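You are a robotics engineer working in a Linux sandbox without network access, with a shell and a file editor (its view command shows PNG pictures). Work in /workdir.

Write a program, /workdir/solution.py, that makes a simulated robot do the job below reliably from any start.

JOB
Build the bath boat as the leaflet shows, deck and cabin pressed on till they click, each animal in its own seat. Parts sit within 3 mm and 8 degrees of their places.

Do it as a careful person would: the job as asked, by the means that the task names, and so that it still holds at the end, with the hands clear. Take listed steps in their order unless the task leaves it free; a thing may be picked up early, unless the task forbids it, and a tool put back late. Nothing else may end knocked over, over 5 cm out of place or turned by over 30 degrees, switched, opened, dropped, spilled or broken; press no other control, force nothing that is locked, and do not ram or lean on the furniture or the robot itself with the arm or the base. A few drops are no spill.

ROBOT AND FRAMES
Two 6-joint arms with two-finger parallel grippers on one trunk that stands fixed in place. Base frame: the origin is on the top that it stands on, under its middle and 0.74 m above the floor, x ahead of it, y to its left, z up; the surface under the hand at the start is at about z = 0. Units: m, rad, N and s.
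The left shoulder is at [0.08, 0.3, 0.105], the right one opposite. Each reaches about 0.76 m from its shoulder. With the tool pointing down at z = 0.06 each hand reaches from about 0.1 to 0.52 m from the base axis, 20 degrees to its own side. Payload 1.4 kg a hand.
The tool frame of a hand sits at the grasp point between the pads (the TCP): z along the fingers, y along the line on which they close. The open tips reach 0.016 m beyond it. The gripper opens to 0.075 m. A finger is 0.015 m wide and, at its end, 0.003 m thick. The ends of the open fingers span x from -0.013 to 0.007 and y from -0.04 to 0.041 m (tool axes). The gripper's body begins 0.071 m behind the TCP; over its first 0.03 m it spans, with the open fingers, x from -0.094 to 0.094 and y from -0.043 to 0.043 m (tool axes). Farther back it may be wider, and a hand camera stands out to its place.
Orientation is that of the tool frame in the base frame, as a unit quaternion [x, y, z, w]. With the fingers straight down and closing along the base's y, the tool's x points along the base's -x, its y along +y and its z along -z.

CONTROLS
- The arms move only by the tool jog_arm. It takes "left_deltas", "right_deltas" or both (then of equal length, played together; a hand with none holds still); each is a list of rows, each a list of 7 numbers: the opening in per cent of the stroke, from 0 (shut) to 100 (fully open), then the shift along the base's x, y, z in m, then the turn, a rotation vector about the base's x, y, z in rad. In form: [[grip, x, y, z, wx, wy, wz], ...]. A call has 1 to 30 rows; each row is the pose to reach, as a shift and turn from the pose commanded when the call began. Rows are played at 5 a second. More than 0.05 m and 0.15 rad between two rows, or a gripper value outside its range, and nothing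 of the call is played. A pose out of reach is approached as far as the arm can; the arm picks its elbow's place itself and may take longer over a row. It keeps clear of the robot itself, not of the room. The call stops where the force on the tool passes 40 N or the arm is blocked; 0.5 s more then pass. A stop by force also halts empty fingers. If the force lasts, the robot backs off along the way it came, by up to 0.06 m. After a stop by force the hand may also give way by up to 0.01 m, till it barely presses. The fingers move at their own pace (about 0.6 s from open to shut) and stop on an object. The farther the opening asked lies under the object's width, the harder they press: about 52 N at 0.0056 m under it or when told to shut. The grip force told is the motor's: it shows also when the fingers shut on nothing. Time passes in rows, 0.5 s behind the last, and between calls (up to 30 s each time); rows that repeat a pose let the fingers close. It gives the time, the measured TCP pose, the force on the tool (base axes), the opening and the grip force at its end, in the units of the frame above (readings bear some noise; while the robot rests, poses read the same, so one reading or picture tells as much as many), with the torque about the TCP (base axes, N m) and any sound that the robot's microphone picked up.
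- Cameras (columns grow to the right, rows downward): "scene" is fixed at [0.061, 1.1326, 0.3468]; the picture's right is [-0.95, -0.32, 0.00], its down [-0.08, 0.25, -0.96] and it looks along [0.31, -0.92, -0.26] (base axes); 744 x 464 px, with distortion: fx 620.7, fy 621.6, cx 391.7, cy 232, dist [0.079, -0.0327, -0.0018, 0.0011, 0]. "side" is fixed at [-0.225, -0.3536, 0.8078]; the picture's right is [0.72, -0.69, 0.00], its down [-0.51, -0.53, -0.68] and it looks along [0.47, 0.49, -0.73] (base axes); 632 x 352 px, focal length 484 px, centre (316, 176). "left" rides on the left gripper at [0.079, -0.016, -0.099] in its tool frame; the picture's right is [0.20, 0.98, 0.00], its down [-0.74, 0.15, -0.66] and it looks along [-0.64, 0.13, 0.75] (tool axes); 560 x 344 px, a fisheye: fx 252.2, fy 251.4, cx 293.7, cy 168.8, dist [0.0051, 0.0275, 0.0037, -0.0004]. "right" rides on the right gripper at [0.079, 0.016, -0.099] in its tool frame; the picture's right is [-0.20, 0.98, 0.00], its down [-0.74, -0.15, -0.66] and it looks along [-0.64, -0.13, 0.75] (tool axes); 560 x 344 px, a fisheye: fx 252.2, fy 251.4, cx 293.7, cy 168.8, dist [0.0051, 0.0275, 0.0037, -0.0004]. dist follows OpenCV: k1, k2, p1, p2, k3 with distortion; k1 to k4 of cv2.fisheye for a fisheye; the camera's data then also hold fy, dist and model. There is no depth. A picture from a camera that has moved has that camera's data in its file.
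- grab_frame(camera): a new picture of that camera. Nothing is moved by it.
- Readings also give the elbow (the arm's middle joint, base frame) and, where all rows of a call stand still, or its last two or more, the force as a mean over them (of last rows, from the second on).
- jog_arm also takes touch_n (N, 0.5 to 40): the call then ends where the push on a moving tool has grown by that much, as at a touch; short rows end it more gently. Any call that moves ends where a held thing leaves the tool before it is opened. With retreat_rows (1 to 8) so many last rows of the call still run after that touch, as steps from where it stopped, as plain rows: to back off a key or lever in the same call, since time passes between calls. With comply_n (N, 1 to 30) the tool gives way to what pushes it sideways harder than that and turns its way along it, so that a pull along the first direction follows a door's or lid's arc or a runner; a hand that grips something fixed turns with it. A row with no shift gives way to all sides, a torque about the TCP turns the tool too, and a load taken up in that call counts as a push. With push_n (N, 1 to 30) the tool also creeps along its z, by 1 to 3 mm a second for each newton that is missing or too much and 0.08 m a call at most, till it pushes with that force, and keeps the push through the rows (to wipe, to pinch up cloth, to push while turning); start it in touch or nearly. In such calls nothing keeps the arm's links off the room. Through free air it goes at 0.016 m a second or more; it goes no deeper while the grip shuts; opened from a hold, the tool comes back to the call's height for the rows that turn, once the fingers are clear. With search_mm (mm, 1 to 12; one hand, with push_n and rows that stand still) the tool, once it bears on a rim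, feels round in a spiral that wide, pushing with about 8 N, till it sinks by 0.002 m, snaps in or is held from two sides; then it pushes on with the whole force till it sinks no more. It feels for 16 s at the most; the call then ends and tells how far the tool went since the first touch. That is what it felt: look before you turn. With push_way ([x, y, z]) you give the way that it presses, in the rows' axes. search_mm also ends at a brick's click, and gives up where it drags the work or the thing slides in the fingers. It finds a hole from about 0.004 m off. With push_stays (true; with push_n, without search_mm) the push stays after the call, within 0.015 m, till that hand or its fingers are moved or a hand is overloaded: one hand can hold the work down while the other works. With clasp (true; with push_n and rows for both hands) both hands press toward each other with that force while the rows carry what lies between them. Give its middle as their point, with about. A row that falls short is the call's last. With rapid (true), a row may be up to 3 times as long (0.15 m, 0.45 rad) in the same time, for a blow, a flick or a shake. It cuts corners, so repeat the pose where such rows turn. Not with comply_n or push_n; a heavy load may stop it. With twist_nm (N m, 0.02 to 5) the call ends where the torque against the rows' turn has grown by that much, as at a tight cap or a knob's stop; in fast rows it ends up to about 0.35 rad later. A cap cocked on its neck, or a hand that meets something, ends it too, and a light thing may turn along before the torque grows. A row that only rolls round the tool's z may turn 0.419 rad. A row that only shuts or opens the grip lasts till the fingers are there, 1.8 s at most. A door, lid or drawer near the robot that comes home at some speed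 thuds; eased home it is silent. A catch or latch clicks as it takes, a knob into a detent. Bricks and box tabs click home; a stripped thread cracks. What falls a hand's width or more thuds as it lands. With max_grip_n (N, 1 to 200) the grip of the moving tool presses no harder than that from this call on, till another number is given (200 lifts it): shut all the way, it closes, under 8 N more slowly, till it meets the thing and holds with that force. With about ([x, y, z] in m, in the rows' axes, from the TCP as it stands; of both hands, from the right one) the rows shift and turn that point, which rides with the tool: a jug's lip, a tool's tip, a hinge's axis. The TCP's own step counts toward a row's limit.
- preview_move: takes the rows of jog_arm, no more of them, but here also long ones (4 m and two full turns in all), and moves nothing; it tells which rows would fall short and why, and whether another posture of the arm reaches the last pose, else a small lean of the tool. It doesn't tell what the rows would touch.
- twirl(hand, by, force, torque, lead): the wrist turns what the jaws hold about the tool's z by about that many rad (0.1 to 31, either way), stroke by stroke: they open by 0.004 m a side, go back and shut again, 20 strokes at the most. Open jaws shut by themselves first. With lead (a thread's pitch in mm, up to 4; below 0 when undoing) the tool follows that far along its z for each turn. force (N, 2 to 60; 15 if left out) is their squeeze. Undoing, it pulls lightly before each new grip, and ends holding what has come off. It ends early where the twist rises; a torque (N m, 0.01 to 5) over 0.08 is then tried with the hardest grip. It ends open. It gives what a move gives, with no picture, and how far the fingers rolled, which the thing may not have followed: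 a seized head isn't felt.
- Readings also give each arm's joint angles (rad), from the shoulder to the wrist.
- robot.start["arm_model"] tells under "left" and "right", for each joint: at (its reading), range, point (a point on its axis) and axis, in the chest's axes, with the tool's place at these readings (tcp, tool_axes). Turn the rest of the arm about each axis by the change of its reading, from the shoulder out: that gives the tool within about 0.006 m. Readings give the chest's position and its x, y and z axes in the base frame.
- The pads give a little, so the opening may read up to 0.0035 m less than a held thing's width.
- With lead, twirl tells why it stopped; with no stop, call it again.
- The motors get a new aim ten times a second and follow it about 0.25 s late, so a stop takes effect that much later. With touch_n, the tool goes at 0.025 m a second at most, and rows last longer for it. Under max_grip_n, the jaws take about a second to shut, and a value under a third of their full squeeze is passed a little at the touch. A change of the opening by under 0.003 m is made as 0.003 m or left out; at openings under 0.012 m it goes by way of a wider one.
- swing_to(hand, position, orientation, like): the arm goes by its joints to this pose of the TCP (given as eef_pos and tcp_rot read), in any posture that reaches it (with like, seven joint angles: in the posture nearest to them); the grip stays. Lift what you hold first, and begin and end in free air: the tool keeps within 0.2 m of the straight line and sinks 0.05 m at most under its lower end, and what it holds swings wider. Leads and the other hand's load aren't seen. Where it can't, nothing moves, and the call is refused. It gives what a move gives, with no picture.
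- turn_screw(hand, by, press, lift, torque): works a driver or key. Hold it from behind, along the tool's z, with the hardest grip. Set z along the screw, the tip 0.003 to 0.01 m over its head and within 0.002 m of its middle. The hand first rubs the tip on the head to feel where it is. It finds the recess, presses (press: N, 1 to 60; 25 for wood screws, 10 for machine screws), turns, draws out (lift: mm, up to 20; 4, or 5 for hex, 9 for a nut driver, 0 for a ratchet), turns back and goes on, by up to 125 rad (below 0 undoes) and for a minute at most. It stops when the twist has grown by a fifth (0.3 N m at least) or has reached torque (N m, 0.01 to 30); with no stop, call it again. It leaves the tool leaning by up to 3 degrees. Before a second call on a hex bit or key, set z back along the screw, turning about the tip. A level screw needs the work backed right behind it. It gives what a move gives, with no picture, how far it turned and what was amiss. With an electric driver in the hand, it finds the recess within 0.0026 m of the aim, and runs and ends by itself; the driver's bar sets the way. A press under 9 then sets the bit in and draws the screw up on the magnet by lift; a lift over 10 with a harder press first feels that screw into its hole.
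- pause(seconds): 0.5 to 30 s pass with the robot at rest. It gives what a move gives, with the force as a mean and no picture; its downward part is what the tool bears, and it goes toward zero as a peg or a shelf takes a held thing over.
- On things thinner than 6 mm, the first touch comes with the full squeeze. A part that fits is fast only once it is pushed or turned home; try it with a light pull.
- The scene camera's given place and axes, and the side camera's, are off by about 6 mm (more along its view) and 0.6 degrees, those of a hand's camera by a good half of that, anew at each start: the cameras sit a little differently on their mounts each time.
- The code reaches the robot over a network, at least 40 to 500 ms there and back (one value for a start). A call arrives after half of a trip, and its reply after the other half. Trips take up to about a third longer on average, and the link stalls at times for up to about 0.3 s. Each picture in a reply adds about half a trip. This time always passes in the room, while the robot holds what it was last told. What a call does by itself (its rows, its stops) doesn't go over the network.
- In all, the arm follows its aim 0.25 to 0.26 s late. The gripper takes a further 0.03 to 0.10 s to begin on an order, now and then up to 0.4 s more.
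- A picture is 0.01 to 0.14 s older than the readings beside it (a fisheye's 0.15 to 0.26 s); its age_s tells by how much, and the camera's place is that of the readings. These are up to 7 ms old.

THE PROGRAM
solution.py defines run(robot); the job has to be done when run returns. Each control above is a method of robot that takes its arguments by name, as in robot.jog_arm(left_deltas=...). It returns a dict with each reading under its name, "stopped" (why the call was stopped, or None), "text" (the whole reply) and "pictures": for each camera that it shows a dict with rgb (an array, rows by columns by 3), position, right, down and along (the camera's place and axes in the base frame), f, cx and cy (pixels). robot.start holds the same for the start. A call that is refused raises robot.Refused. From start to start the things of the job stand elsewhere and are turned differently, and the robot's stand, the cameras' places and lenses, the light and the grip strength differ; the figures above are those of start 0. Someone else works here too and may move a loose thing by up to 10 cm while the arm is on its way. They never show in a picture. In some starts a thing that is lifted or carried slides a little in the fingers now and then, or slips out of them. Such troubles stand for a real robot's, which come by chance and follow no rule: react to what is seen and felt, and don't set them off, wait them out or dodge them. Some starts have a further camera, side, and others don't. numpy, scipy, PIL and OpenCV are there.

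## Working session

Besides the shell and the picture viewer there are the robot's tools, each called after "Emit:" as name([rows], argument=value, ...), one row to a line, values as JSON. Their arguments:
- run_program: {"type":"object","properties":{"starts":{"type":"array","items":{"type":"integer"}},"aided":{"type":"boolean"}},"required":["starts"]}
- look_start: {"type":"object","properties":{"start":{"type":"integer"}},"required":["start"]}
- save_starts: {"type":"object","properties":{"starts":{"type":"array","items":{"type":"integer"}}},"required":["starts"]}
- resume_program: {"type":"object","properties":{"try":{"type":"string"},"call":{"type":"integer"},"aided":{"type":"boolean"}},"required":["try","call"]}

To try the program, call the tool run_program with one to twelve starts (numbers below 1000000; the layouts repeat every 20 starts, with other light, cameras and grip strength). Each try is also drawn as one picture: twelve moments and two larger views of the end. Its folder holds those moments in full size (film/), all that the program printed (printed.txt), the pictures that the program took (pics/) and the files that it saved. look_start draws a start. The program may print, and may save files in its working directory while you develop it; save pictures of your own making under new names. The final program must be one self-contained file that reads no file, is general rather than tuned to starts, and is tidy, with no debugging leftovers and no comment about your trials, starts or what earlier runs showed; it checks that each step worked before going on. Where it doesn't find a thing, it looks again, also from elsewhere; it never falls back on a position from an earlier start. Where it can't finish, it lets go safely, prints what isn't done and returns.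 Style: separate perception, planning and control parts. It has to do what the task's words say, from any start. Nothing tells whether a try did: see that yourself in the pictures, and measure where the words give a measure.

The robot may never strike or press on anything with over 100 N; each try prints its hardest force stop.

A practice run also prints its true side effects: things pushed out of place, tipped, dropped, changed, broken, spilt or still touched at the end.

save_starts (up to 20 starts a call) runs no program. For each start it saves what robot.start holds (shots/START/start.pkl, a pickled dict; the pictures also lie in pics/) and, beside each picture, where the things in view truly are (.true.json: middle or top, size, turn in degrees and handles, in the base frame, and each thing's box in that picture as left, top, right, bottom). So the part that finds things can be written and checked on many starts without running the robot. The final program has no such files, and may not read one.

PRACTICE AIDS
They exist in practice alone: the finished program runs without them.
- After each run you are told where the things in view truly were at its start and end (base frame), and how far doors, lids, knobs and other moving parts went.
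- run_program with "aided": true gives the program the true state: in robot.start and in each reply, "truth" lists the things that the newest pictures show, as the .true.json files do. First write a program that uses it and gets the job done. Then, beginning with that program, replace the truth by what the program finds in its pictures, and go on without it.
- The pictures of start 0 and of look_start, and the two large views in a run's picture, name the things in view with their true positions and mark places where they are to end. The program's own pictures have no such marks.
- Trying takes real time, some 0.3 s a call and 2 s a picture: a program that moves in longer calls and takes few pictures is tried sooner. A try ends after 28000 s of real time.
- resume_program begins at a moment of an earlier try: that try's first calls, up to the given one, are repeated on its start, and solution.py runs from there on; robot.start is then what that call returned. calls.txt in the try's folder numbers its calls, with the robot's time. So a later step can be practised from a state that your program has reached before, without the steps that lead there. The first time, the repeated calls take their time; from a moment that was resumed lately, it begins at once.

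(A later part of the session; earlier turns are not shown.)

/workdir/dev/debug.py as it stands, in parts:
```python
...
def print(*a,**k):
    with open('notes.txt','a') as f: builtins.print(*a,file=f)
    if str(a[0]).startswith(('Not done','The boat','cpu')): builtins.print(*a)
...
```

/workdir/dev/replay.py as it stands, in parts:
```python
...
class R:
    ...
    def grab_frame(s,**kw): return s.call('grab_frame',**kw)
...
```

```bash
cd /workdir && grep -n "grab_frame" runs/056_start330/calls.txt | head -60 | cut -c1-120; ls runs/056_start330/pics | head -130 | tr '\n' ' '
```

```text
2:2 22.3 s grab_frame
4:4 30.1 s grab_frame
6:6 39.4 s grab_frame
8:8 47.3 s grab_frame
10:10 55.1 s grab_frame
14:14 71.2 s grab_frame
16:16 76.5 s grab_frame
18:18 81.0 s grab_frame
21:21 91.6 s grab_frame
23:23 96.0 s grab_frame
28:28 124.3 s grab_frame
30:30 128.8 s grab_frame
32:32 132.8 s grab_frame
35:35 137.0 s grab_frame
37:37 142.4 s grab_frame
44:44 155.5 s grab_frame
48:48 166.6 s grab_frame
50:50 171.0 s grab_frame
52:52 175.3 s grab_frame
54:54 180.3 s grab_frame
57:57 184.2 s grab_frame
60:60 193.0 s grab_frame
62:62 196.6 s grab_frame
68:68 219.7 s grab_frame
70:70 230.2 s grab_frame
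73:73 244.3 s grab_frame
76:76 262.4 s grab_frame
78:78 273.6 s grab_frame
80:80 278.6 s grab_frame
82:82 291.0 s grab_frame
85:85 304.3 s grab_frame
87:87 311.2 s grab_frame
89:89 317.0 s grab_frame
91:91 322.7 s grab_frame
93:93 325.9 s grab_frame
95:95 338.6 s grab_frame
99:99 353.4 s grab_frame
101:101 369.1 s grab_frame
103:103 384.1 s grab_frame
106:106 396.7 s grab_frame
110:110 412.1 s grab_frame
112:112 415.4 s grab_frame
114:114 423.4 s grab_frame
119:119 441.0 s grab_frame
122:122 458.0 s grab_frame
125:125 478.4 s grab_frame
127:127 489.5 s grab_frame
130:130 503.5 s grab_frame
133:133 511.9 s grab_frame
135:135 522.5 s grab_frame
140:140 541.8 s grab_frame
148:148 557.6 s grab_frame
151:151 566.5 s grab_frame
153:153 570.2 s grab_frame
155:155 574.1 s grab_frame
158:158 578.2 s grab_frame
164:164 588.2 s grab_frame
166:166 596.4 s grab_frame
170:170 610.9 s grab_frame
172:172 615.1 s grab_frame
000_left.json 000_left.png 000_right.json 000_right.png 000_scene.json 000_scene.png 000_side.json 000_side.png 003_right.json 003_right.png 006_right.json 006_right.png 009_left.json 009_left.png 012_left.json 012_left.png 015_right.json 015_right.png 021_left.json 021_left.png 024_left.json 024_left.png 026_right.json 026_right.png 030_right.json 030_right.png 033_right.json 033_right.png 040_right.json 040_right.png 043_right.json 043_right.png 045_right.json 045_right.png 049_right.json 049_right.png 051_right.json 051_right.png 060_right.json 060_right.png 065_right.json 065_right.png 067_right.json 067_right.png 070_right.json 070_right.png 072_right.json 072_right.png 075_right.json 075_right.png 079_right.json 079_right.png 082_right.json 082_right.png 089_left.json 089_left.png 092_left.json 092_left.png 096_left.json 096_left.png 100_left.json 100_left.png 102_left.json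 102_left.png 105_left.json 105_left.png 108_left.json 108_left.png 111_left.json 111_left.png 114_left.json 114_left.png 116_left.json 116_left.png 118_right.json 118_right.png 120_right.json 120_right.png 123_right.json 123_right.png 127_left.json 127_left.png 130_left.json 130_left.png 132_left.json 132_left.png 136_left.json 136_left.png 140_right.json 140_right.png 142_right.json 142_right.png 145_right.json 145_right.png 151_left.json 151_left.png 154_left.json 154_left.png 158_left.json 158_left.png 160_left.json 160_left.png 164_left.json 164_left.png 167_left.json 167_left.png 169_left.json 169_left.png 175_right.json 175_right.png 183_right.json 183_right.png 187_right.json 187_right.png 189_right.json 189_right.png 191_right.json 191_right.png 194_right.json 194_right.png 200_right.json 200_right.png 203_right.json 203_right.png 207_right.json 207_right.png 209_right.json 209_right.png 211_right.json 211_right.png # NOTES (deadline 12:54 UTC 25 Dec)
```

```bash
cd /workdir && sed -n 40,64p runs/056_start330/calls.txt && cat > solution.py <<'EOF'
import pickle
def run(robot):
    s=robot.start
    print({k:v for k,v in s.items() if k in('time_s','right_eef_pos','left_eef_pos','right_width')}, list(s.get('pictures',{})))
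    for cam in ('scene','side','left','right'):
        r=robot.grab_frame(camera=cam)
        for t in r.get('truth',[]):
            if t['name'] in('boat hull','boat deck'): print(cam,t)
EOF
```

```text
40 150.6 s jog_arm
41 151.8 s jog_arm
42 153.1 s jog_arm
43 155.0 s jog_arm
44 155.5 s grab_frame
45 158.1 s jog_arm
46 163.3 s jog_arm
47 166.3 s jog_arm
48 166.6 s grab_frame
49 170.7 s jog_arm
50 171.0 s grab_frame
51 174.9 s jog_arm
52 175.3 s grab_frame
53 180.0 s jog_arm
54 180.3 s grab_frame
55 182.0 s jog_arm
56 183.8 s jog_arm
57 184.2 s grab_frame
58 190.0 s jog_arm
59 192.7 s jog_arm
60 193.0 s grab_frame
61 196.3 s jog_arm
62 196.6 s grab_frame
63 204.4 s jog_arm
64 205.9 s jog_arm
```

Emit:
resume_program(try="056_start330", call=56, aided=true)

```text
start 330: the program ran to its end; ended at 186 s after 4 calls; force stops 0; side effects: boat ballast is still touched; picture: runs/058_start330/film.png
truly, at the start (base frame, m): boat hull middle [0.293, -0.279, 0.02], turned -3.0 degrees; ballast weight middle [0.31, -0.722, 0.008], turned -179.0 degrees; paddle wheel middle [0.359, -0.16, 0.022], turned 138.0 degrees; wheel hood middle [0.499, -0.576, 0.008], turned 101.0 degrees; cabin roof middle [0.245, 0.178, 0.012], turned -173.0 degrees; boat funnel middle [0.224, -0.509, 0.017], turned 41.0 degrees; boat funnel middle [0.352, -0.578, 0.017], turned -11.0 degrees; flag mast middle [0.474, -0.646, 0.034], turned -174.0 degrees; toy lifebuoy middle [0.389, -0.375, 0.005], turned 121.0 degrees; toy lion middle [0.239, -0.64, 0.026], turned -33.0 degrees; toy giraffe middle [0.375, -0.688, 0.035], turned 125.0 degrees; toy fox middle [0.234, -0.461, 0.027], turned -38.0 degrees; boat deck middle [0.369, 0.042, 0.013], turned -9.0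 degrees; boat cabin middle [0.395, -0.515, 0.017], turned -100.0 degrees
truly, at the end (base frame, m): boat hull middle [0.211, -0.05, 0.025], turned -77.0 degrees; ballast weight middle [0.31, -0.722, 0.02], turned -179.0 degrees; paddle wheel middle [0.359, -0.16, 0.022], turned 138.0 degrees; wheel hood middle [0.499, -0.576, 0.008], turned 101.0 degrees; cabin roof middle [0.245, 0.178, 0.012], turned -173.0 degrees; boat funnel middle [0.224, -0.509, 0.017], turned 41.0 degrees; boat funnel middle [0.352, -0.578, 0.017], turned -11.0 degrees; flag mast middle [0.474, -0.646, 0.034], turned -174.0 degrees; toy lifebuoy middle [0.389, -0.375, 0.005], turned 121.0 degrees; toy lion middle [0.239, -0.64, 0.026], turned -33.0 degrees; toy giraffe middle [0.375, -0.688, 0.035], turned 125.0 degrees; toy fox middle [0.234, -0.461, 0.027], turned -38.0 degrees; boat deck middle [0.369, 0.039, 0.013], turned -11.0 degrees; boat cabin middle [0.395, -0.515, 0.017], turned -100.0 degrees
{'time_s': 183.8, 'left_eef_pos': [-0.0095, 0.5195, 0.1405], 'right_eef_pos': [0.3052, -0.7253, 0.0402], 'right_width': 0.0171} []
scene {'name': 'boat hull', 'centre': [0.211, -0.05, 0.025], 'size': [0.265, 0.092, 0.04], 'yaw': -77.0, 'tilt': 6, 'foot_top_z': [-0.003, 0.053]}
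scene {'name': 'boat deck', 'centre': [0.369, 0.039, 0.013], 'size': [0.266, 0.092, 0.026], 'yaw': -11.0, 'tilt': 0, 'foot_top_z': [0.0, 0.026]}
side {'name': 'boat hull', 'centre': [0.211, -0.05, 0.025], 'size': [0.265, 0.092, 0.04], 'yaw': -77.0, 'tilt': 6, 'foot_top_z': [-0.003, 0.053]}
side {'name': 'boat deck', 'centre': [0.369, 0.039, 0.013], 'size': [0.266, 0.092, 0.026], 'yaw': -11.0, 'tilt': 0, 'foot_top_z': [0.0, 0.026]}
left {'name': 'boat hull', 'centre': [0.211, -0.05, 0.025], 'size': [0.265, 0.092, 0.04], 'yaw': -77.0, 'tilt': 6, 'foot_top_z': [-0.003, 0.053]}
left {'name': 'boat deck', 'centre': [0.369, 0.039, 0.013], 'size': [0.266, 0.092, 0.026], 'yaw': -11.0, 'tilt': 0, 'foot_top_z': [0.0, 0.026]}
right {'name': 'boat hull', 'centre': [0.211, -0.05, 0.025], 'size': [0.265, 0.092, 0.04], 'yaw': -77.0, 'tilt': 6, 'foot_top_z': [-0.003, 0.053]}
right {'name': 'boat deck', 'centre': [0.369, 0.039, 0.013], 'size': [0.266, 0.092, 0.026], 'yaw': -11.0, 'tilt': 0, 'foot_top_z': [0.0, 0.026]}
```

Emit:
resume_program(try="056_start330", call=45, aided=true)

```text
start 330: the program ran to its end; ended at 160 s after 4 calls; force stops 0; side effects: none; picture: runs/059_start330/film.png
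truly, at the start (base frame, m): boat hull middle [0.293, -0.279, 0.02], turned -3.0 degrees; ballast weight middle [0.31, -0.722, 0.008], turned -179.0 degrees; paddle wheel middle [0.359, -0.16, 0.022], turned 138.0 degrees; wheel hood middle [0.499, -0.576, 0.008], turned 101.0 degrees; cabin roof middle [0.245, 0.178, 0.012], turned -173.0 degrees; boat funnel middle [0.224, -0.509, 0.017], turned 41.0 degrees; boat funnel middle [0.352, -0.578, 0.017], turned -11.0 degrees; flag mast middle [0.474, -0.646, 0.034], turned -174.0 degrees; toy lifebuoy middle [0.389, -0.375, 0.005], turned 121.0 degrees; toy lion middle [0.239, -0.64, 0.026], turned -33.0 degrees; toy giraffe middle [0.375, -0.688, 0.035], turned 125.0 degrees; toy fox middle [0.234, -0.461, 0.027], turned -38.0 degrees; boat deck middle [0.369, 0.042, 0.013], turned -9.0 degrees; boat cabin middle [0.395, -0.515, 0.017], turned -100.0 degrees
truly, at the end (base frame, m): boat hull middle [0.211, -0.05, 0.025], turned -77.0 degrees; ballast weight middle [0.31, -0.722, 0.008], turned -179.0 degrees; paddle wheel middle [0.359, -0.16, 0.022], turned 138.0 degrees; wheel hood middle [0.499, -0.576, 0.008], turned 101.0 degrees; cabin roof middle [0.245, 0.178, 0.012], turned -173.0 degrees; boat funnel middle [0.224, -0.509, 0.017], turned 41.0 degrees; boat funnel middle [0.352, -0.578, 0.017], turned -11.0 degrees; flag mast middle [0.474, -0.646, 0.034], turned -174.0 degrees; toy lifebuoy middle [0.389, -0.375, 0.005], turned 121.0 degrees; toy lion middle [0.239, -0.64, 0.026], turned -33.0 degrees; toy giraffe middle [0.375, -0.688, 0.035], turned 125.0 degrees; toy fox middle [0.234, -0.461, 0.027], turned -38.0 degrees; boat deck middle [0.369, 0.039, 0.013], turned -11.0 degrees; boat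 cabin middle [0.395, -0.515, 0.017], turned -100.0 degrees; boat leaflet middle [0.61, -0.278, 0.133], turned -91.0 degrees
{'time_s': 158.1, 'left_eef_pos': [-0.0093, 0.5196, 0.1406], 'right_eef_pos': [0.2164, -0.0534, 0.0425], 'right_width': 0.0283} []
scene {'name': 'boat hull', 'centre': [0.211, -0.05, 0.025], 'size': [0.265, 0.092, 0.04], 'yaw': -77.0, 'tilt': 6, 'foot_top_z': [-0.003, 0.053]}
scene {'name': 'boat deck', 'centre': [0.369, 0.039, 0.013], 'size': [0.266, 0.092, 0.026], 'yaw': -11.0, 'tilt': 0, 'foot_top_z': [0.0, 0.026]}
side {'name': 'boat hull', 'centre': [0.211, -0.05, 0.025], 'size': [0.265, 0.092, 0.04], 'yaw': -77.0, 'tilt': 6, 'foot_top_z': [-0.003, 0.053]}
side {'name': 'boat deck', 'centre': [0.369, 0.039, 0.013], 'size': [0.266, 0.092, 0.026], 'yaw': -11.0, 'tilt': 0, 'foot_top_z': [0.0, 0.026]}
left {'name': 'boat hull', 'centre': [0.211, -0.05, 0.025], 'size': [0.265, 0.092, 0.04], 'yaw': -77.0, 'tilt': 6, 'foot_top_z': [-0.003, 0.053]}
left {'name': 'boat deck', 'centre': [0.369, 0.039, 0.013], 'size': [0.266, 0.092, 0.026], 'yaw': -11.0, 'tilt': 0, 'foot_top_z': [0.0, 0.026]}
right {'name': 'boat hull', 'centre': [0.211, -0.05, 0.025], 'size': [0.265, 0.092, 0.04], 'yaw': -77.0, 'tilt': 6, 'foot_top_z': [-0.003, 0.053]}
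right {'name': 'boat deck', 'centre': [0.369, 0.039, 0.013], 'size': [0.266, 0.092, 0.026], 'yaw': -11.0, 'tilt': 0, 'foot_top_z': [0.0, 0.026]}
```

Emit:
resume_program(try="056_start330", call=46, aided=true)

```text
start 330: the program ran to its end; ended at 165 s after 4 calls; force stops 0; side effects: none; picture: runs/060_start330/film.png
truly, at the start (base frame, m): boat hull middle [0.293, -0.279, 0.02], turned -3.0 degrees; ballast weight middle [0.31, -0.722, 0.008], turned -179.0 degrees; paddle wheel middle [0.359, -0.16, 0.022], turned 138.0 degrees; wheel hood middle [0.499, -0.576, 0.008], turned 101.0 degrees; cabin roof middle [0.245, 0.178, 0.012], turned -173.0 degrees; boat funnel middle [0.224, -0.509, 0.017], turned 41.0 degrees; boat funnel middle [0.352, -0.578, 0.017], turned -11.0 degrees; flag mast middle [0.474, -0.646, 0.034], turned -174.0 degrees; toy lifebuoy middle [0.389, -0.375, 0.005], turned 121.0 degrees; toy lion middle [0.239, -0.64, 0.026], turned -33.0 degrees; toy giraffe middle [0.375, -0.688, 0.035], turned 125.0 degrees; toy fox middle [0.234, -0.461, 0.027], turned -38.0 degrees; boat deck middle [0.369, 0.042, 0.013], turned -9.0 degrees; boat cabin middle [0.395, -0.515, 0.017], turned -100.0 degrees
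truly, at the end (base frame, m): boat hull middle [0.211, -0.05, 0.025], turned -77.0 degrees; ballast weight middle [0.31, -0.722, 0.008], turned -179.0 degrees; paddle wheel middle [0.359, -0.16, 0.022], turned 138.0 degrees; wheel hood middle [0.499, -0.576, 0.008], turned 101.0 degrees; cabin roof middle [0.245, 0.178, 0.012], turned -173.0 degrees; boat funnel middle [0.224, -0.509, 0.017], turned 41.0 degrees; boat funnel middle [0.352, -0.578, 0.017], turned -11.0 degrees; flag mast middle [0.474, -0.646, 0.034], turned -174.0 degrees; toy lifebuoy middle [0.389, -0.375, 0.005], turned 121.0 degrees; toy lion middle [0.239, -0.64, 0.026], turned -33.0 degrees; toy giraffe middle [0.375, -0.688, 0.035], turned 125.0 degrees; toy fox middle [0.234, -0.461, 0.027], turned -38.0 degrees; boat deck middle [0.369, 0.039, 0.013], turned -11.0 degrees; boat cabin middle [0.395, -0.515, 0.017], turned -100.0 degrees; boat leaflet middle [0.61, -0.278, 0.133], turned -91.0 degrees
{'time_s': 163.3, 'left_eef_pos': [-0.0093, 0.5196, 0.1405], 'right_eef_pos': [0.4136, -0.5556, 0.1504], 'right_width': 0.0283} []
scene {'name': 'boat hull', 'centre': [0.211, -0.05, 0.025], 'size': [0.265, 0.092, 0.04], 'yaw': -77.0, 'tilt': 6, 'foot_top_z': [-0.003, 0.053]}
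scene {'name': 'boat deck', 'centre': [0.369, 0.039, 0.013], 'size': [0.266, 0.092, 0.026], 'yaw': -11.0, 'tilt': 0, 'foot_top_z': [0.0, 0.026]}
side {'name': 'boat hull', 'centre': [0.211, -0.05, 0.025], 'size': [0.265, 0.092, 0.04], 'yaw': -77.0, 'tilt': 6, 'foot_top_z': [-0.003, 0.053]}
side {'name': 'boat deck', 'centre': [0.369, 0.039, 0.013], 'size': [0.266, 0.092, 0.026], 'yaw': -11.0, 'tilt': 0, 'foot_top_z': [0.0, 0.026]}
left {'name': 'boat hull', 'centre': [0.211, -0.05, 0.025], 'size': [0.265, 0.092, 0.04], 'yaw': -77.0, 'tilt': 6, 'foot_top_z': [-0.003, 0.053]}
left {'name': 'boat deck', 'centre': [0.369, 0.039, 0.013], 'size': [0.266, 0.092, 0.026], 'yaw': -11.0, 'tilt': 0, 'foot_top_z': [0.0, 0.026]}
right {'name': 'boat hull', 'centre': [0.211, -0.05, 0.025], 'size': [0.265, 0.092, 0.04], 'yaw': -77.0, 'tilt': 6, 'foot_top_z': [-0.003, 0.053]}
right {'name': 'boat deck', 'centre': [0.369, 0.039, 0.013], 'size': [0.266, 0.092, 0.026], 'yaw': -11.0, 'tilt': 0, 'foot_top_z': [0.0, 0.026]}
```

```bash
cd /workdir && cat > solution.py <<'EOF'
def run(robot):
    s=robot.start
    print({k:v for k,v in s.items() if k in('time_s','right_eef_pos','right_tcp_rot','right_width','right_joint angles','right_wrist_force','stopped','heard')}, s['text'][:300])
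    r=robot.grab_frame(camera='side')
    for t in r.get('truth',[]):
        if t['name'] in('boat hull','boat deck'): print(t)
EOF
sed -n 33,46p runs/056_start330/calls.txt; cat src/40_room.py
```

```text
33 134.8 s jog_arm
34 136.7 s jog_arm
35 137.0 s grab_frame
36 142.1 s jog_arm
37 142.4 s grab_frame
38 145.9 s jog_arm
39 148.9 s jog_arm
40 150.6 s jog_arm
41 151.8 s jog_arm
42 153.1 s jog_arm
43 155.0 s jog_arm
44 155.5 s grab_frame
45 158.1 s jog_arm
46 163.3 s jog_arm
# ======================================================================================
# Planning: clearance and paths
# ======================================================================================


def probes_on(mesh, spacing, margin, chosen=lambda points: slice(None)):
    """Small balls (x, y, z, radius) that cover a mesh. Spacing and margin are in mm."""
    points = mesh.skin(spacing * MM / 2)
    points = thinned(points[chosen(points)], spacing * MM)
    return np.c_[points, np.full(len(points), margin * MM)]


def beads(start, end, radius):
    count = int(norm(np.subtract(end, start)) / radius) + 2
    return np.c_[np.linspace(start, end, count), np.full(count, radius)] * MM


LINK_PROBES = {2: beads((0, 0, 60), (0, 0, 264), 58),
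               3: np.r_[beads((0, 0, 10), (20, 0, 50), 62), beads((70, 0, 60), (245, 0, 60), 52)],
               4: np.r_[beads((0, 0, 0), (0, 0, -70), 54), beads((40, 0, -74), (85, 0, -74), 50)]}
FINGER_PROBES = [np.r_[probes_on(mesh, 3, 0, lambda points: points[:, 2] > 0),
                       probes_on(mesh, 6, 1, lambda points: np.abs(points[:, 2] + 0.013) < 0.013),
                       probes_on(mesh, 11, 3, lambda points: points[:, 2] < -0.026)] for mesh in FINGERS]
PALM_PROBES = probes_on(PALM, 22, 7)
TALLEST_PART = 0.075
TIGHT, AMPLE = 1 * MM, 4 * MM  # the least gap that a hand may leave, and one that is enough
JOINT_PACE = np.array([0.4, 0.4, 0.3, 0.2, 0.17, 0.08])  # about how far (m) each joint moves the hand


def finger_probes(width):
    return np.concatenate([probes + [0, sign * width / 2, 0, 0] for probes, sign in zip(FINGER_PROBES, BOTH)])


def camera_probes(sign):
    return beads((-10, -16 * sign, -112), (87, -16 * sign, -108), 19)


@functools.lru_cache(32)
def load_probes(mesh):
    return probes_on(mesh, 3 + mesh.radius / MM / 15, 1)


def gaps_to(mesh, frame, points, radii, within=0.03):
    """For each set of balls, the least gap to a body, which may have a frame for each set."""
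    centre = carry(frame, mesh.middle[None])
    near = norm(points - centre) < mesh.radius + radii + within
    gaps = np.full(near.shape, within)
    if near.any():
        back = invert(frame)
        local = carry(back, points[near]) if frame.ndim == 2 else carry(back, points)[near]
        gaps[near] = mesh.distance(local) - np.broadcast_to(radii, near.shape)[near]
    return np.minimum(gaps.min(-1), within)


def guarded(gaps, margin, least=None):
    """Gaps less a margin, into which they may reach down to `least`: within it they count for little."""
    least = margin / 5 if least is None else least
    return np.maximum(gaps - margin, np.minimum((gaps - least) / ((margin - least) / AMPLE + 1), AMPLE))


class Room:
    """What one arm has to keep clear of, with its fingers open by `width` and perhaps a load."""

    def __init__(self, world, arm, width, load=None, without=()):
        self.arm, self.world = arm, world
        self.hand = np.r_[finger_probes(width), PALM_PROBES, camera_probes(arm.sign)]
        if load is not None:
            mesh, in_tool = load
            self.hand = np.r_[self.hand, np.c_[carry(in_tool, load_probes(mesh)[:, :3]), load_probes(mesh)[:, 3]]]
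        self.bodies = [(thing.mesh, thing.frame, 0.025 * (thing is world.leaflet))
                       for thing in world.things if thing not in without and thing.root.parent is not arm]
        self.bodies += [(guess.mesh, guess.frame, 0.005) for guess in world.guesses if guess.evidence > 0.8
                        and all(norm(guess.frame[:2, 3] - thing.frame[:2, 3]) > 0.03 for thing in world.things)]
        self.bodies += [(POST, np.eye(4), 0.02)]
        for other in world.arms.values():
            if other in without:
                self.bodies += [(SHOULDER_SPACE, other.links[0], 0.015)] * (other is not arm)
            elif other is not arm:
                self.avoid(other.links)

    @classmethod
    def as_it_is(cls, world, arm):
        return cls(world, arm, arm.width, arm.held and (world.whole_mesh(arm.held), arm.held.local))

    def avoid(self, links):
        """Keep clear of the other arm with its links at these frames."""
        self.bodies += [(mesh, frame, 0.025) for mesh, frame in zip(LINKS, links)] + [(HAND_SPACE, links[6], 0.015)]

    def clearance(self, joints):
        """The least gap, up to 3 cm, between the arm and all else for each row of joint readings."""
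        return np.concatenate([self._clearance(joints[k:k + 200]) for k in range(0, len(joints), 200)] or [[]])

    def _clearance(self, joints):
        links = self.arm.links_at(joints)
        hand = carry(links[:, 6], self.hand[:, :3])
        points = np.concatenate([hand] + [carry(links[:, k], probes[:, :3])
                                          for k, probes in LINK_PROBES.items()], 1)
        radii = np.concatenate([self.hand, *LINK_PROBES.values()])[:, 3]
        gaps = [np.min(points[..., 2] - radii, 1), guarded(np.min(self.world.before_wall(points) - radii, 1), 0.02)]
        low, high = points.min((0, 1)) - 0.12, points.max((0, 1)) + 0.12
        for mesh, frame, margin in self.bodies:
            middle = carry(frame, mesh.middle)
            if norm(middle - np.clip(middle, low, high)) < mesh.radius:
                gaps.append(guarded(gaps_to(mesh, frame, points, radii, 0.03 + margin), margin))
        return np.min(gaps + self._own_gaps(joints), 0)

    def _own_gaps(self, joints):
        """The gaps that the robot itself insists on. It goes by its readings."""
        links, probes = link_frames(self.arm.sign, joints), self.hand[self.hand[:, 2] > -0.13]
        hand = carry(links[:, 6], probes[:, :3])

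        def gaps(mesh, frame):
            return gaps_to(mesh, frame, hand, probes[:, 3], 0.05)

        return [*(guarded(gaps(FOOT_SPACE, foot_of(sign)), 0.022, -0.006) for sign in BOTH),
                *(guarded(gaps(LINKS[k], links[:, k]), 0.015, -0.008) for k in (1, 2)),
                gaps(LINKS[3], links[:, 3])]

    def heights(self, joints):
        tools = self.arm.links_at(joints)[:, 6]
        return np.min(tools[:, 2, :3] @ self.hand[:, :3].T, 1) + tools[:, 2, 3]

    def way_out(self, tool, way, gap):
        """How far the tool has to go one way from a pose to have that much room, or the most."""
        distances = np.arange(0, 0.09, 0.003)
        joints = self.arm.joints_for(pose(tool[:3, :3], tool[:3, 3] + np.outer(distances, way)))
        gaps = self.clearance(joints[np.logical_and.accumulate(np.isfinite(joints[:, 0]))])
        return distances[np.argmax(np.minimum(gaps, gap))] if len(gaps) else 0.0

    def route(self, start, goal, floor, margin):
        """Waypoints of a short path that keeps away from things and soon gets above `floor`, or None."""
        ends = np.array([start, goal])
        gaps, heights = np.minimum(self.clearance(ends), margin), self.heights(ends) - 0.01
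        if gaps[1] < -1 * MM:
            return None
        gaps -= np.clip(0.4 * np.abs(gaps), 0.6 * MM, 3 * MM)

        def passable(joints):
            away = norm((joints[:, None] - ends) * JOINT_PACE)
            return ((self.heights(joints) > np.minimum(floor, np.min(heights + 0.4 * away, 1)))
                    & (self.clearance(joints) > np.minimum(margin, np.min(gaps + 7.5 * margin * away, 1))))

        nodes = np.r_[ends, detours(start, goal)]
        nodes = nodes[passable(nodes)]
        lengths = norm((nodes[:, None] - nodes) * JOINT_PACE) + 0.01
        checked = np.zeros(lengths.shape, bool)
        for _ in range(400):
            before = dijkstra(lengths, indices=1, return_predecessors=True)[1]
            if before[0] < 0:
                return None
            path = [0]
            while path[-1] != 1:
                path.append(before[path[-1]])
            leg = next((leg for leg in zip(path, path[1:]) if not checked[leg]), None)
            if leg is None:
                return nodes[path]
            checked[leg] = checked[leg[::-1]] = True
            way = np.linspace(*nodes[list(leg)], int(norm((nodes[leg[0]] - nodes[leg[1]]) * JOINT_PACE) / 0.01) + 2)
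            blocked = way[~passable(way)]
            if len(blocked):
                lengths += 0.05 * ~checked * (lengths > 0) * (legs_miss(nodes, blocked[len(blocked) // 2]) < 0.05)
                lengths[leg] = lengths[leg[::-1]] = 0
        return None


def legs_miss(nodes, posture):
    """By how much the straight way between each two nodes misses a posture."""
    starts, ways = (nodes - posture) * JOINT_PACE, (nodes[:, None] - nodes) * JOINT_PACE
    shares = np.clip(-np.sum(starts * ways, -1) / (norm(ways) ** 2 + 1e-12), 0, 1)
    return norm(starts + shares[..., None] * ways)


def detours(start, goal, count=70):
    """Postures to go by: along the straight way, but raised, drawn in or turned."""
    share = np.clip(RANDOM.uniform(-0.5, 1.5, (count, 1)), 0, 1)
    size = np.linspace(0.1, 1, count)[:, None]
    raised = RANDOM.random((count, 1)) * [0, -0.5, -0.5, 0.7, 0, 0]
    drawn_in = RANDOM.random((count, 1)) ** 2 * [0, -1, 1, 0, 0, 0]
    turned = RANDOM.standard_normal((count, 6)) * [0.15, 0, 0, 0.25, 0.2, 0.5] * size
    return np.clip(start + share * (goal - start) + size * (raised + drawn_in + turned), SAFE_LOW, SAFE_HIGH)
```

Emit:
resume_program(try="056_start330", call=43, aided=true)

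```text
start 330: the program ran to its end; ended at 156 s after 1 calls; force stops 0; side effects: none; picture: runs/061_start330/film.png
truly, at the start (base frame, m): boat hull middle [0.293, -0.279, 0.02], turned -3.0 degrees; ballast weight middle [0.31, -0.722, 0.008], turned -179.0 degrees; paddle wheel middle [0.359, -0.16, 0.022], turned 138.0 degrees; wheel hood middle [0.499, -0.576, 0.008], turned 101.0 degrees; cabin roof middle [0.245, 0.178, 0.012], turned -173.0 degrees; boat funnel middle [0.224, -0.509, 0.017], turned 41.0 degrees; boat funnel middle [0.352, -0.578, 0.017], turned -11.0 degrees; flag mast middle [0.474, -0.646, 0.034], turned -174.0 degrees; toy lifebuoy middle [0.389, -0.375, 0.005], turned 121.0 degrees; toy lion middle [0.239, -0.64, 0.026], turned -33.0 degrees; toy giraffe middle [0.375, -0.688, 0.035], turned 125.0 degrees; toy fox middle [0.234, -0.461, 0.027], turned -38.0 degrees; boat deck middle [0.369, 0.042, 0.013], turned -9.0 degrees; boat cabin middle [0.395, -0.515, 0.017], turned -100.0 degrees
truly, at the end (base frame, m): boat hull middle [0.211, -0.05, 0.025], turned -77.0 degrees; ballast weight middle [0.31, -0.722, 0.008], turned -179.0 degrees; paddle wheel middle [0.359, -0.16, 0.022], turned 138.0 degrees; wheel hood middle [0.499, -0.576, 0.008], turned 101.0 degrees; cabin roof middle [0.245, 0.178, 0.012], turned -173.0 degrees; boat funnel middle [0.224, -0.509, 0.017], turned 41.0 degrees; boat funnel middle [0.352, -0.578, 0.017], turned -11.0 degrees; flag mast middle [0.474, -0.646, 0.034], turned -174.0 degrees; toy lifebuoy middle [0.389, -0.375, 0.005], turned 121.0 degrees; toy lion middle [0.239, -0.64, 0.026], turned -33.0 degrees; toy giraffe middle [0.375, -0.688, 0.035], turned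 125.0 degrees; toy fox middle [0.234, -0.461, 0.027], turned -38.0 degrees; boat deck middle [0.369, 0.039, 0.013], turned -11.0 degrees; boat cabin middle [0.395, -0.515, 0.017], turned -100.0 degrees; boat leaflet middle [0.61, -0.278, 0.133], turned -91.0 degrees
{'stopped': None, 'time_s': 155.0, 'right_eef_pos': [0.2161, -0.0538, 0.0419], 'right_tcp_rot': [-0.143, 0.99, 0.007, 0.015], 'right_wrist_force': [0.6, -0.5, -1.2], 'right_width': 0.0623, 'right_joint angles': [0.922, 0.225, 0.0, 1.904, 0.981, 1.581, 0.635]} time_s: 155.0
left_eef_pos: [-0.0093, 0.5197, 0.1406]
left_tcp_rot: [0.992, 0.121, 0.044, -0.003]
left_wrist_force: [1.2, -0.2, -0.2]
left_wrist_torque: [0.02, -0.04, 0.04]
left_width: 0.0749
left_grip_force: 0.0
left_joint angles: [-2.121, -0.106, 0.0, 1.881, 1.398, 1.487, 1.262]
left_elbow: [0.064
{'name': 'boat hull', 'centre': [0.211, -0.05, 0.025], 'size': [0.265, 0.092, 0.04], 'yaw': -77.0, 'tilt': 6, 'foot_top_z': [-0.003, 0.053]}
{'name': 'boat deck', 'centre': [0.369, 0.039, 0.013], 'size': [0.266, 0.092, 0.026], 'yaw': -11.0, 'tilt': 0, 'foot_top_z': [0.0, 0.026]}
```

Emit:
resume_program(try="056_start330", call=38, aided=true)

```text
start 330: the program ran to its end; ended at 146 s after 1 calls; force stops 0; side effects: boat hull is still touched; picture: runs/062_start330/film.png
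truly, at the start (base frame, m): boat hull middle [0.293, -0.279, 0.02], turned -3.0 degrees; ballast weight middle [0.31, -0.722, 0.008], turned -179.0 degrees; paddle wheel middle [0.359, -0.16, 0.022], turned 138.0 degrees; wheel hood middle [0.499, -0.576, 0.008], turned 101.0 degrees; cabin roof middle [0.245, 0.178, 0.012], turned -173.0 degrees; boat funnel middle [0.224, -0.509, 0.017], turned 41.0 degrees; boat funnel middle [0.352, -0.578, 0.017], turned -11.0 degrees; flag mast middle [0.474, -0.646, 0.034], turned -174.0 degrees; toy lifebuoy middle [0.389, -0.375, 0.005], turned 121.0 degrees; toy lion middle [0.239, -0.64, 0.026], turned -33.0 degrees; toy giraffe middle [0.375, -0.688, 0.035], turned 125.0 degrees; toy fox middle [0.234, -0.461, 0.027], turned -38.0 degrees; boat deck middle [0.369, 0.042, 0.013], turned -9.0 degrees; boat cabin middle [0.395, -0.515, 0.017], turned -100.0 degrees
truly, at the end (base frame, m): boat hull middle [0.213, -0.054, 0.03], turned -77.0 degrees; ballast weight middle [0.31, -0.722, 0.008], turned -179.0 degrees; paddle wheel middle [0.359, -0.16, 0.022], turned 138.0 degrees; wheel hood middle [0.499, -0.576, 0.008], turned 101.0 degrees; cabin roof middle [0.245, 0.178, 0.012], turned -173.0 degrees; boat funnel middle [0.224, -0.509, 0.017], turned 41.0 degrees; boat funnel middle [0.352, -0.578, 0.017], turned -11.0 degrees; flag mast middle [0.474, -0.646, 0.034], turned -174.0 degrees; toy lifebuoy middle [0.389, -0.375, 0.005], turned 121.0 degrees; toy lion middle [0.239, -0.64, 0.026], turned -33.0 degrees; toy giraffe middle [0.375, -0.688, 0.035], turned 125.0 degrees; toy fox middle [0.234, -0.461, 0.027], turned -38.0 degrees; boat deck middle [0.369, 0.042, 0.013], turned -9.0 degrees; boat cabin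 middle [0.395, -0.515, 0.017], turned -100.0 degrees; boat leaflet middle [0.61, -0.278, 0.133], turned -91.0 degrees
{'stopped': None, 'time_s': 145.9, 'right_eef_pos': [0.2143, -0.06, 0.0323], 'right_tcp_rot': [-0.141, 0.99, -0.003, 0.009], 'right_wrist_force': [0.6, -0.9, 1.3], 'right_width': 0.05, 'right_joint angles': [0.916, 0.236, 0.0, 1.934, 0.963, 1.587, 0.635]} time_s: 145.9
left_eef_pos: [-0.0092, 0.5198, 0.1407]
left_tcp_rot: [0.992, 0.121, 0.044, -0.003]
left_wrist_force: [1.2, -0.2, -0.2]
left_wrist_torque: [0.02, -0.04, 0.04]
left_width: 0.0749
left_grip_force: 0.0
left_joint angles: [-2.121, -0.106, 0.0, 1.881, 1.398, 1.487, 1.262]
left_elbow: [0.064
{'name': 'boat hull', 'centre': [0.213, -0.054, 0.03], 'size': [0.265, 0.092, 0.04], 'yaw': -77.0, 'tilt': 1, 'foot_top_z': [0.008, 0.053]}
{'name': 'boat deck', 'centre': [0.369, 0.042, 0.013], 'size': [0.266, 0.092, 0.026], 'yaw': -9.0, 'tilt': 0, 'foot_top_z': [0.0, 0.026]}
```

```bash
cd /workdir && python3 - <<'EOF'
import json
for n in ['040','043','045','049','051','060','065']:
    d=json.load(open(f'runs/056_start330/pics/{n}_right.json'));print(n,{k:v for k,v in d.items() if k in('position','along','age_s','time_s')})
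EOF
cat dev/mont.py; python3 dev/mont.py 056_start330 40 65 1 3 520
```

```text
040 {'position': [0.2875, -0.3561, 0.1493], 'along': [0.1391, 0.6348, -0.76], 'age_s': 0.207}
043 {'position': [0.289, -0.3545, 0.1389], 'along': [0.1426, 0.6325, -0.7613], 'age_s': 0.2}
045 {'position': [0.2898, -0.3545, 0.1217], 'along': [0.1401, 0.6326, -0.7617], 'age_s': 0.185}
049 {'position': [0.2907, -0.3553, 0.1338], 'along': [0.1478, 0.6323, -0.7605], 'age_s': 0.184}
051 {'position': [0.1316, -0.0674, 0.1425], 'along': [0.6735, 0.05, -0.7374], 'age_s': 0.197}
060 {'position': [0.1335, -0.0628, 0.1393], 'along': [0.6744, 0.0673, -0.7353], 'age_s': 0.183}
065 {'position': [0.1846, -0.7145, 0.1289], 'along': [0.8597, -0.0758, -0.5051], 'age_s': 0.204}
# mont.py RUN FROM TO [STEP] [COLS] [W]: a sheet of a run's pictures
from PIL import Image, ImageDraw
import glob,os,sys
run,a,b=sys.argv[1],int(sys.argv[2]),int(sys.argv[3]);step,cols,W=[int(v) for v in (sys.argv[4:]+['1','4','400'][len(sys.argv)-4:])]
num=lambda f:int(os.path.basename(f).split('_')[0])
fs=sorted((f for f in glob.glob(glob.glob('/workdir/runs/%s*'%run)[0]+'/pics/*.png') if a<=num(f)<=b),key=num)[::step]
H=W*344//560;im=Image.new('RGB',(W*cols,H*((len(fs)+cols-1)//cols)))
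for i,f in enumerate(fs):
    p=Image.open(f).convert('RGB').resize((W,H));ImageDraw.Draw(p).text((4,4),os.path.basename(f),fill=(255,255,0));im.paste(p,(W*(i%cols),H*(i//cols)))
im.save('/workdir/dev/m.png');print(len(fs),im.size)
7 (1560, 957)
```

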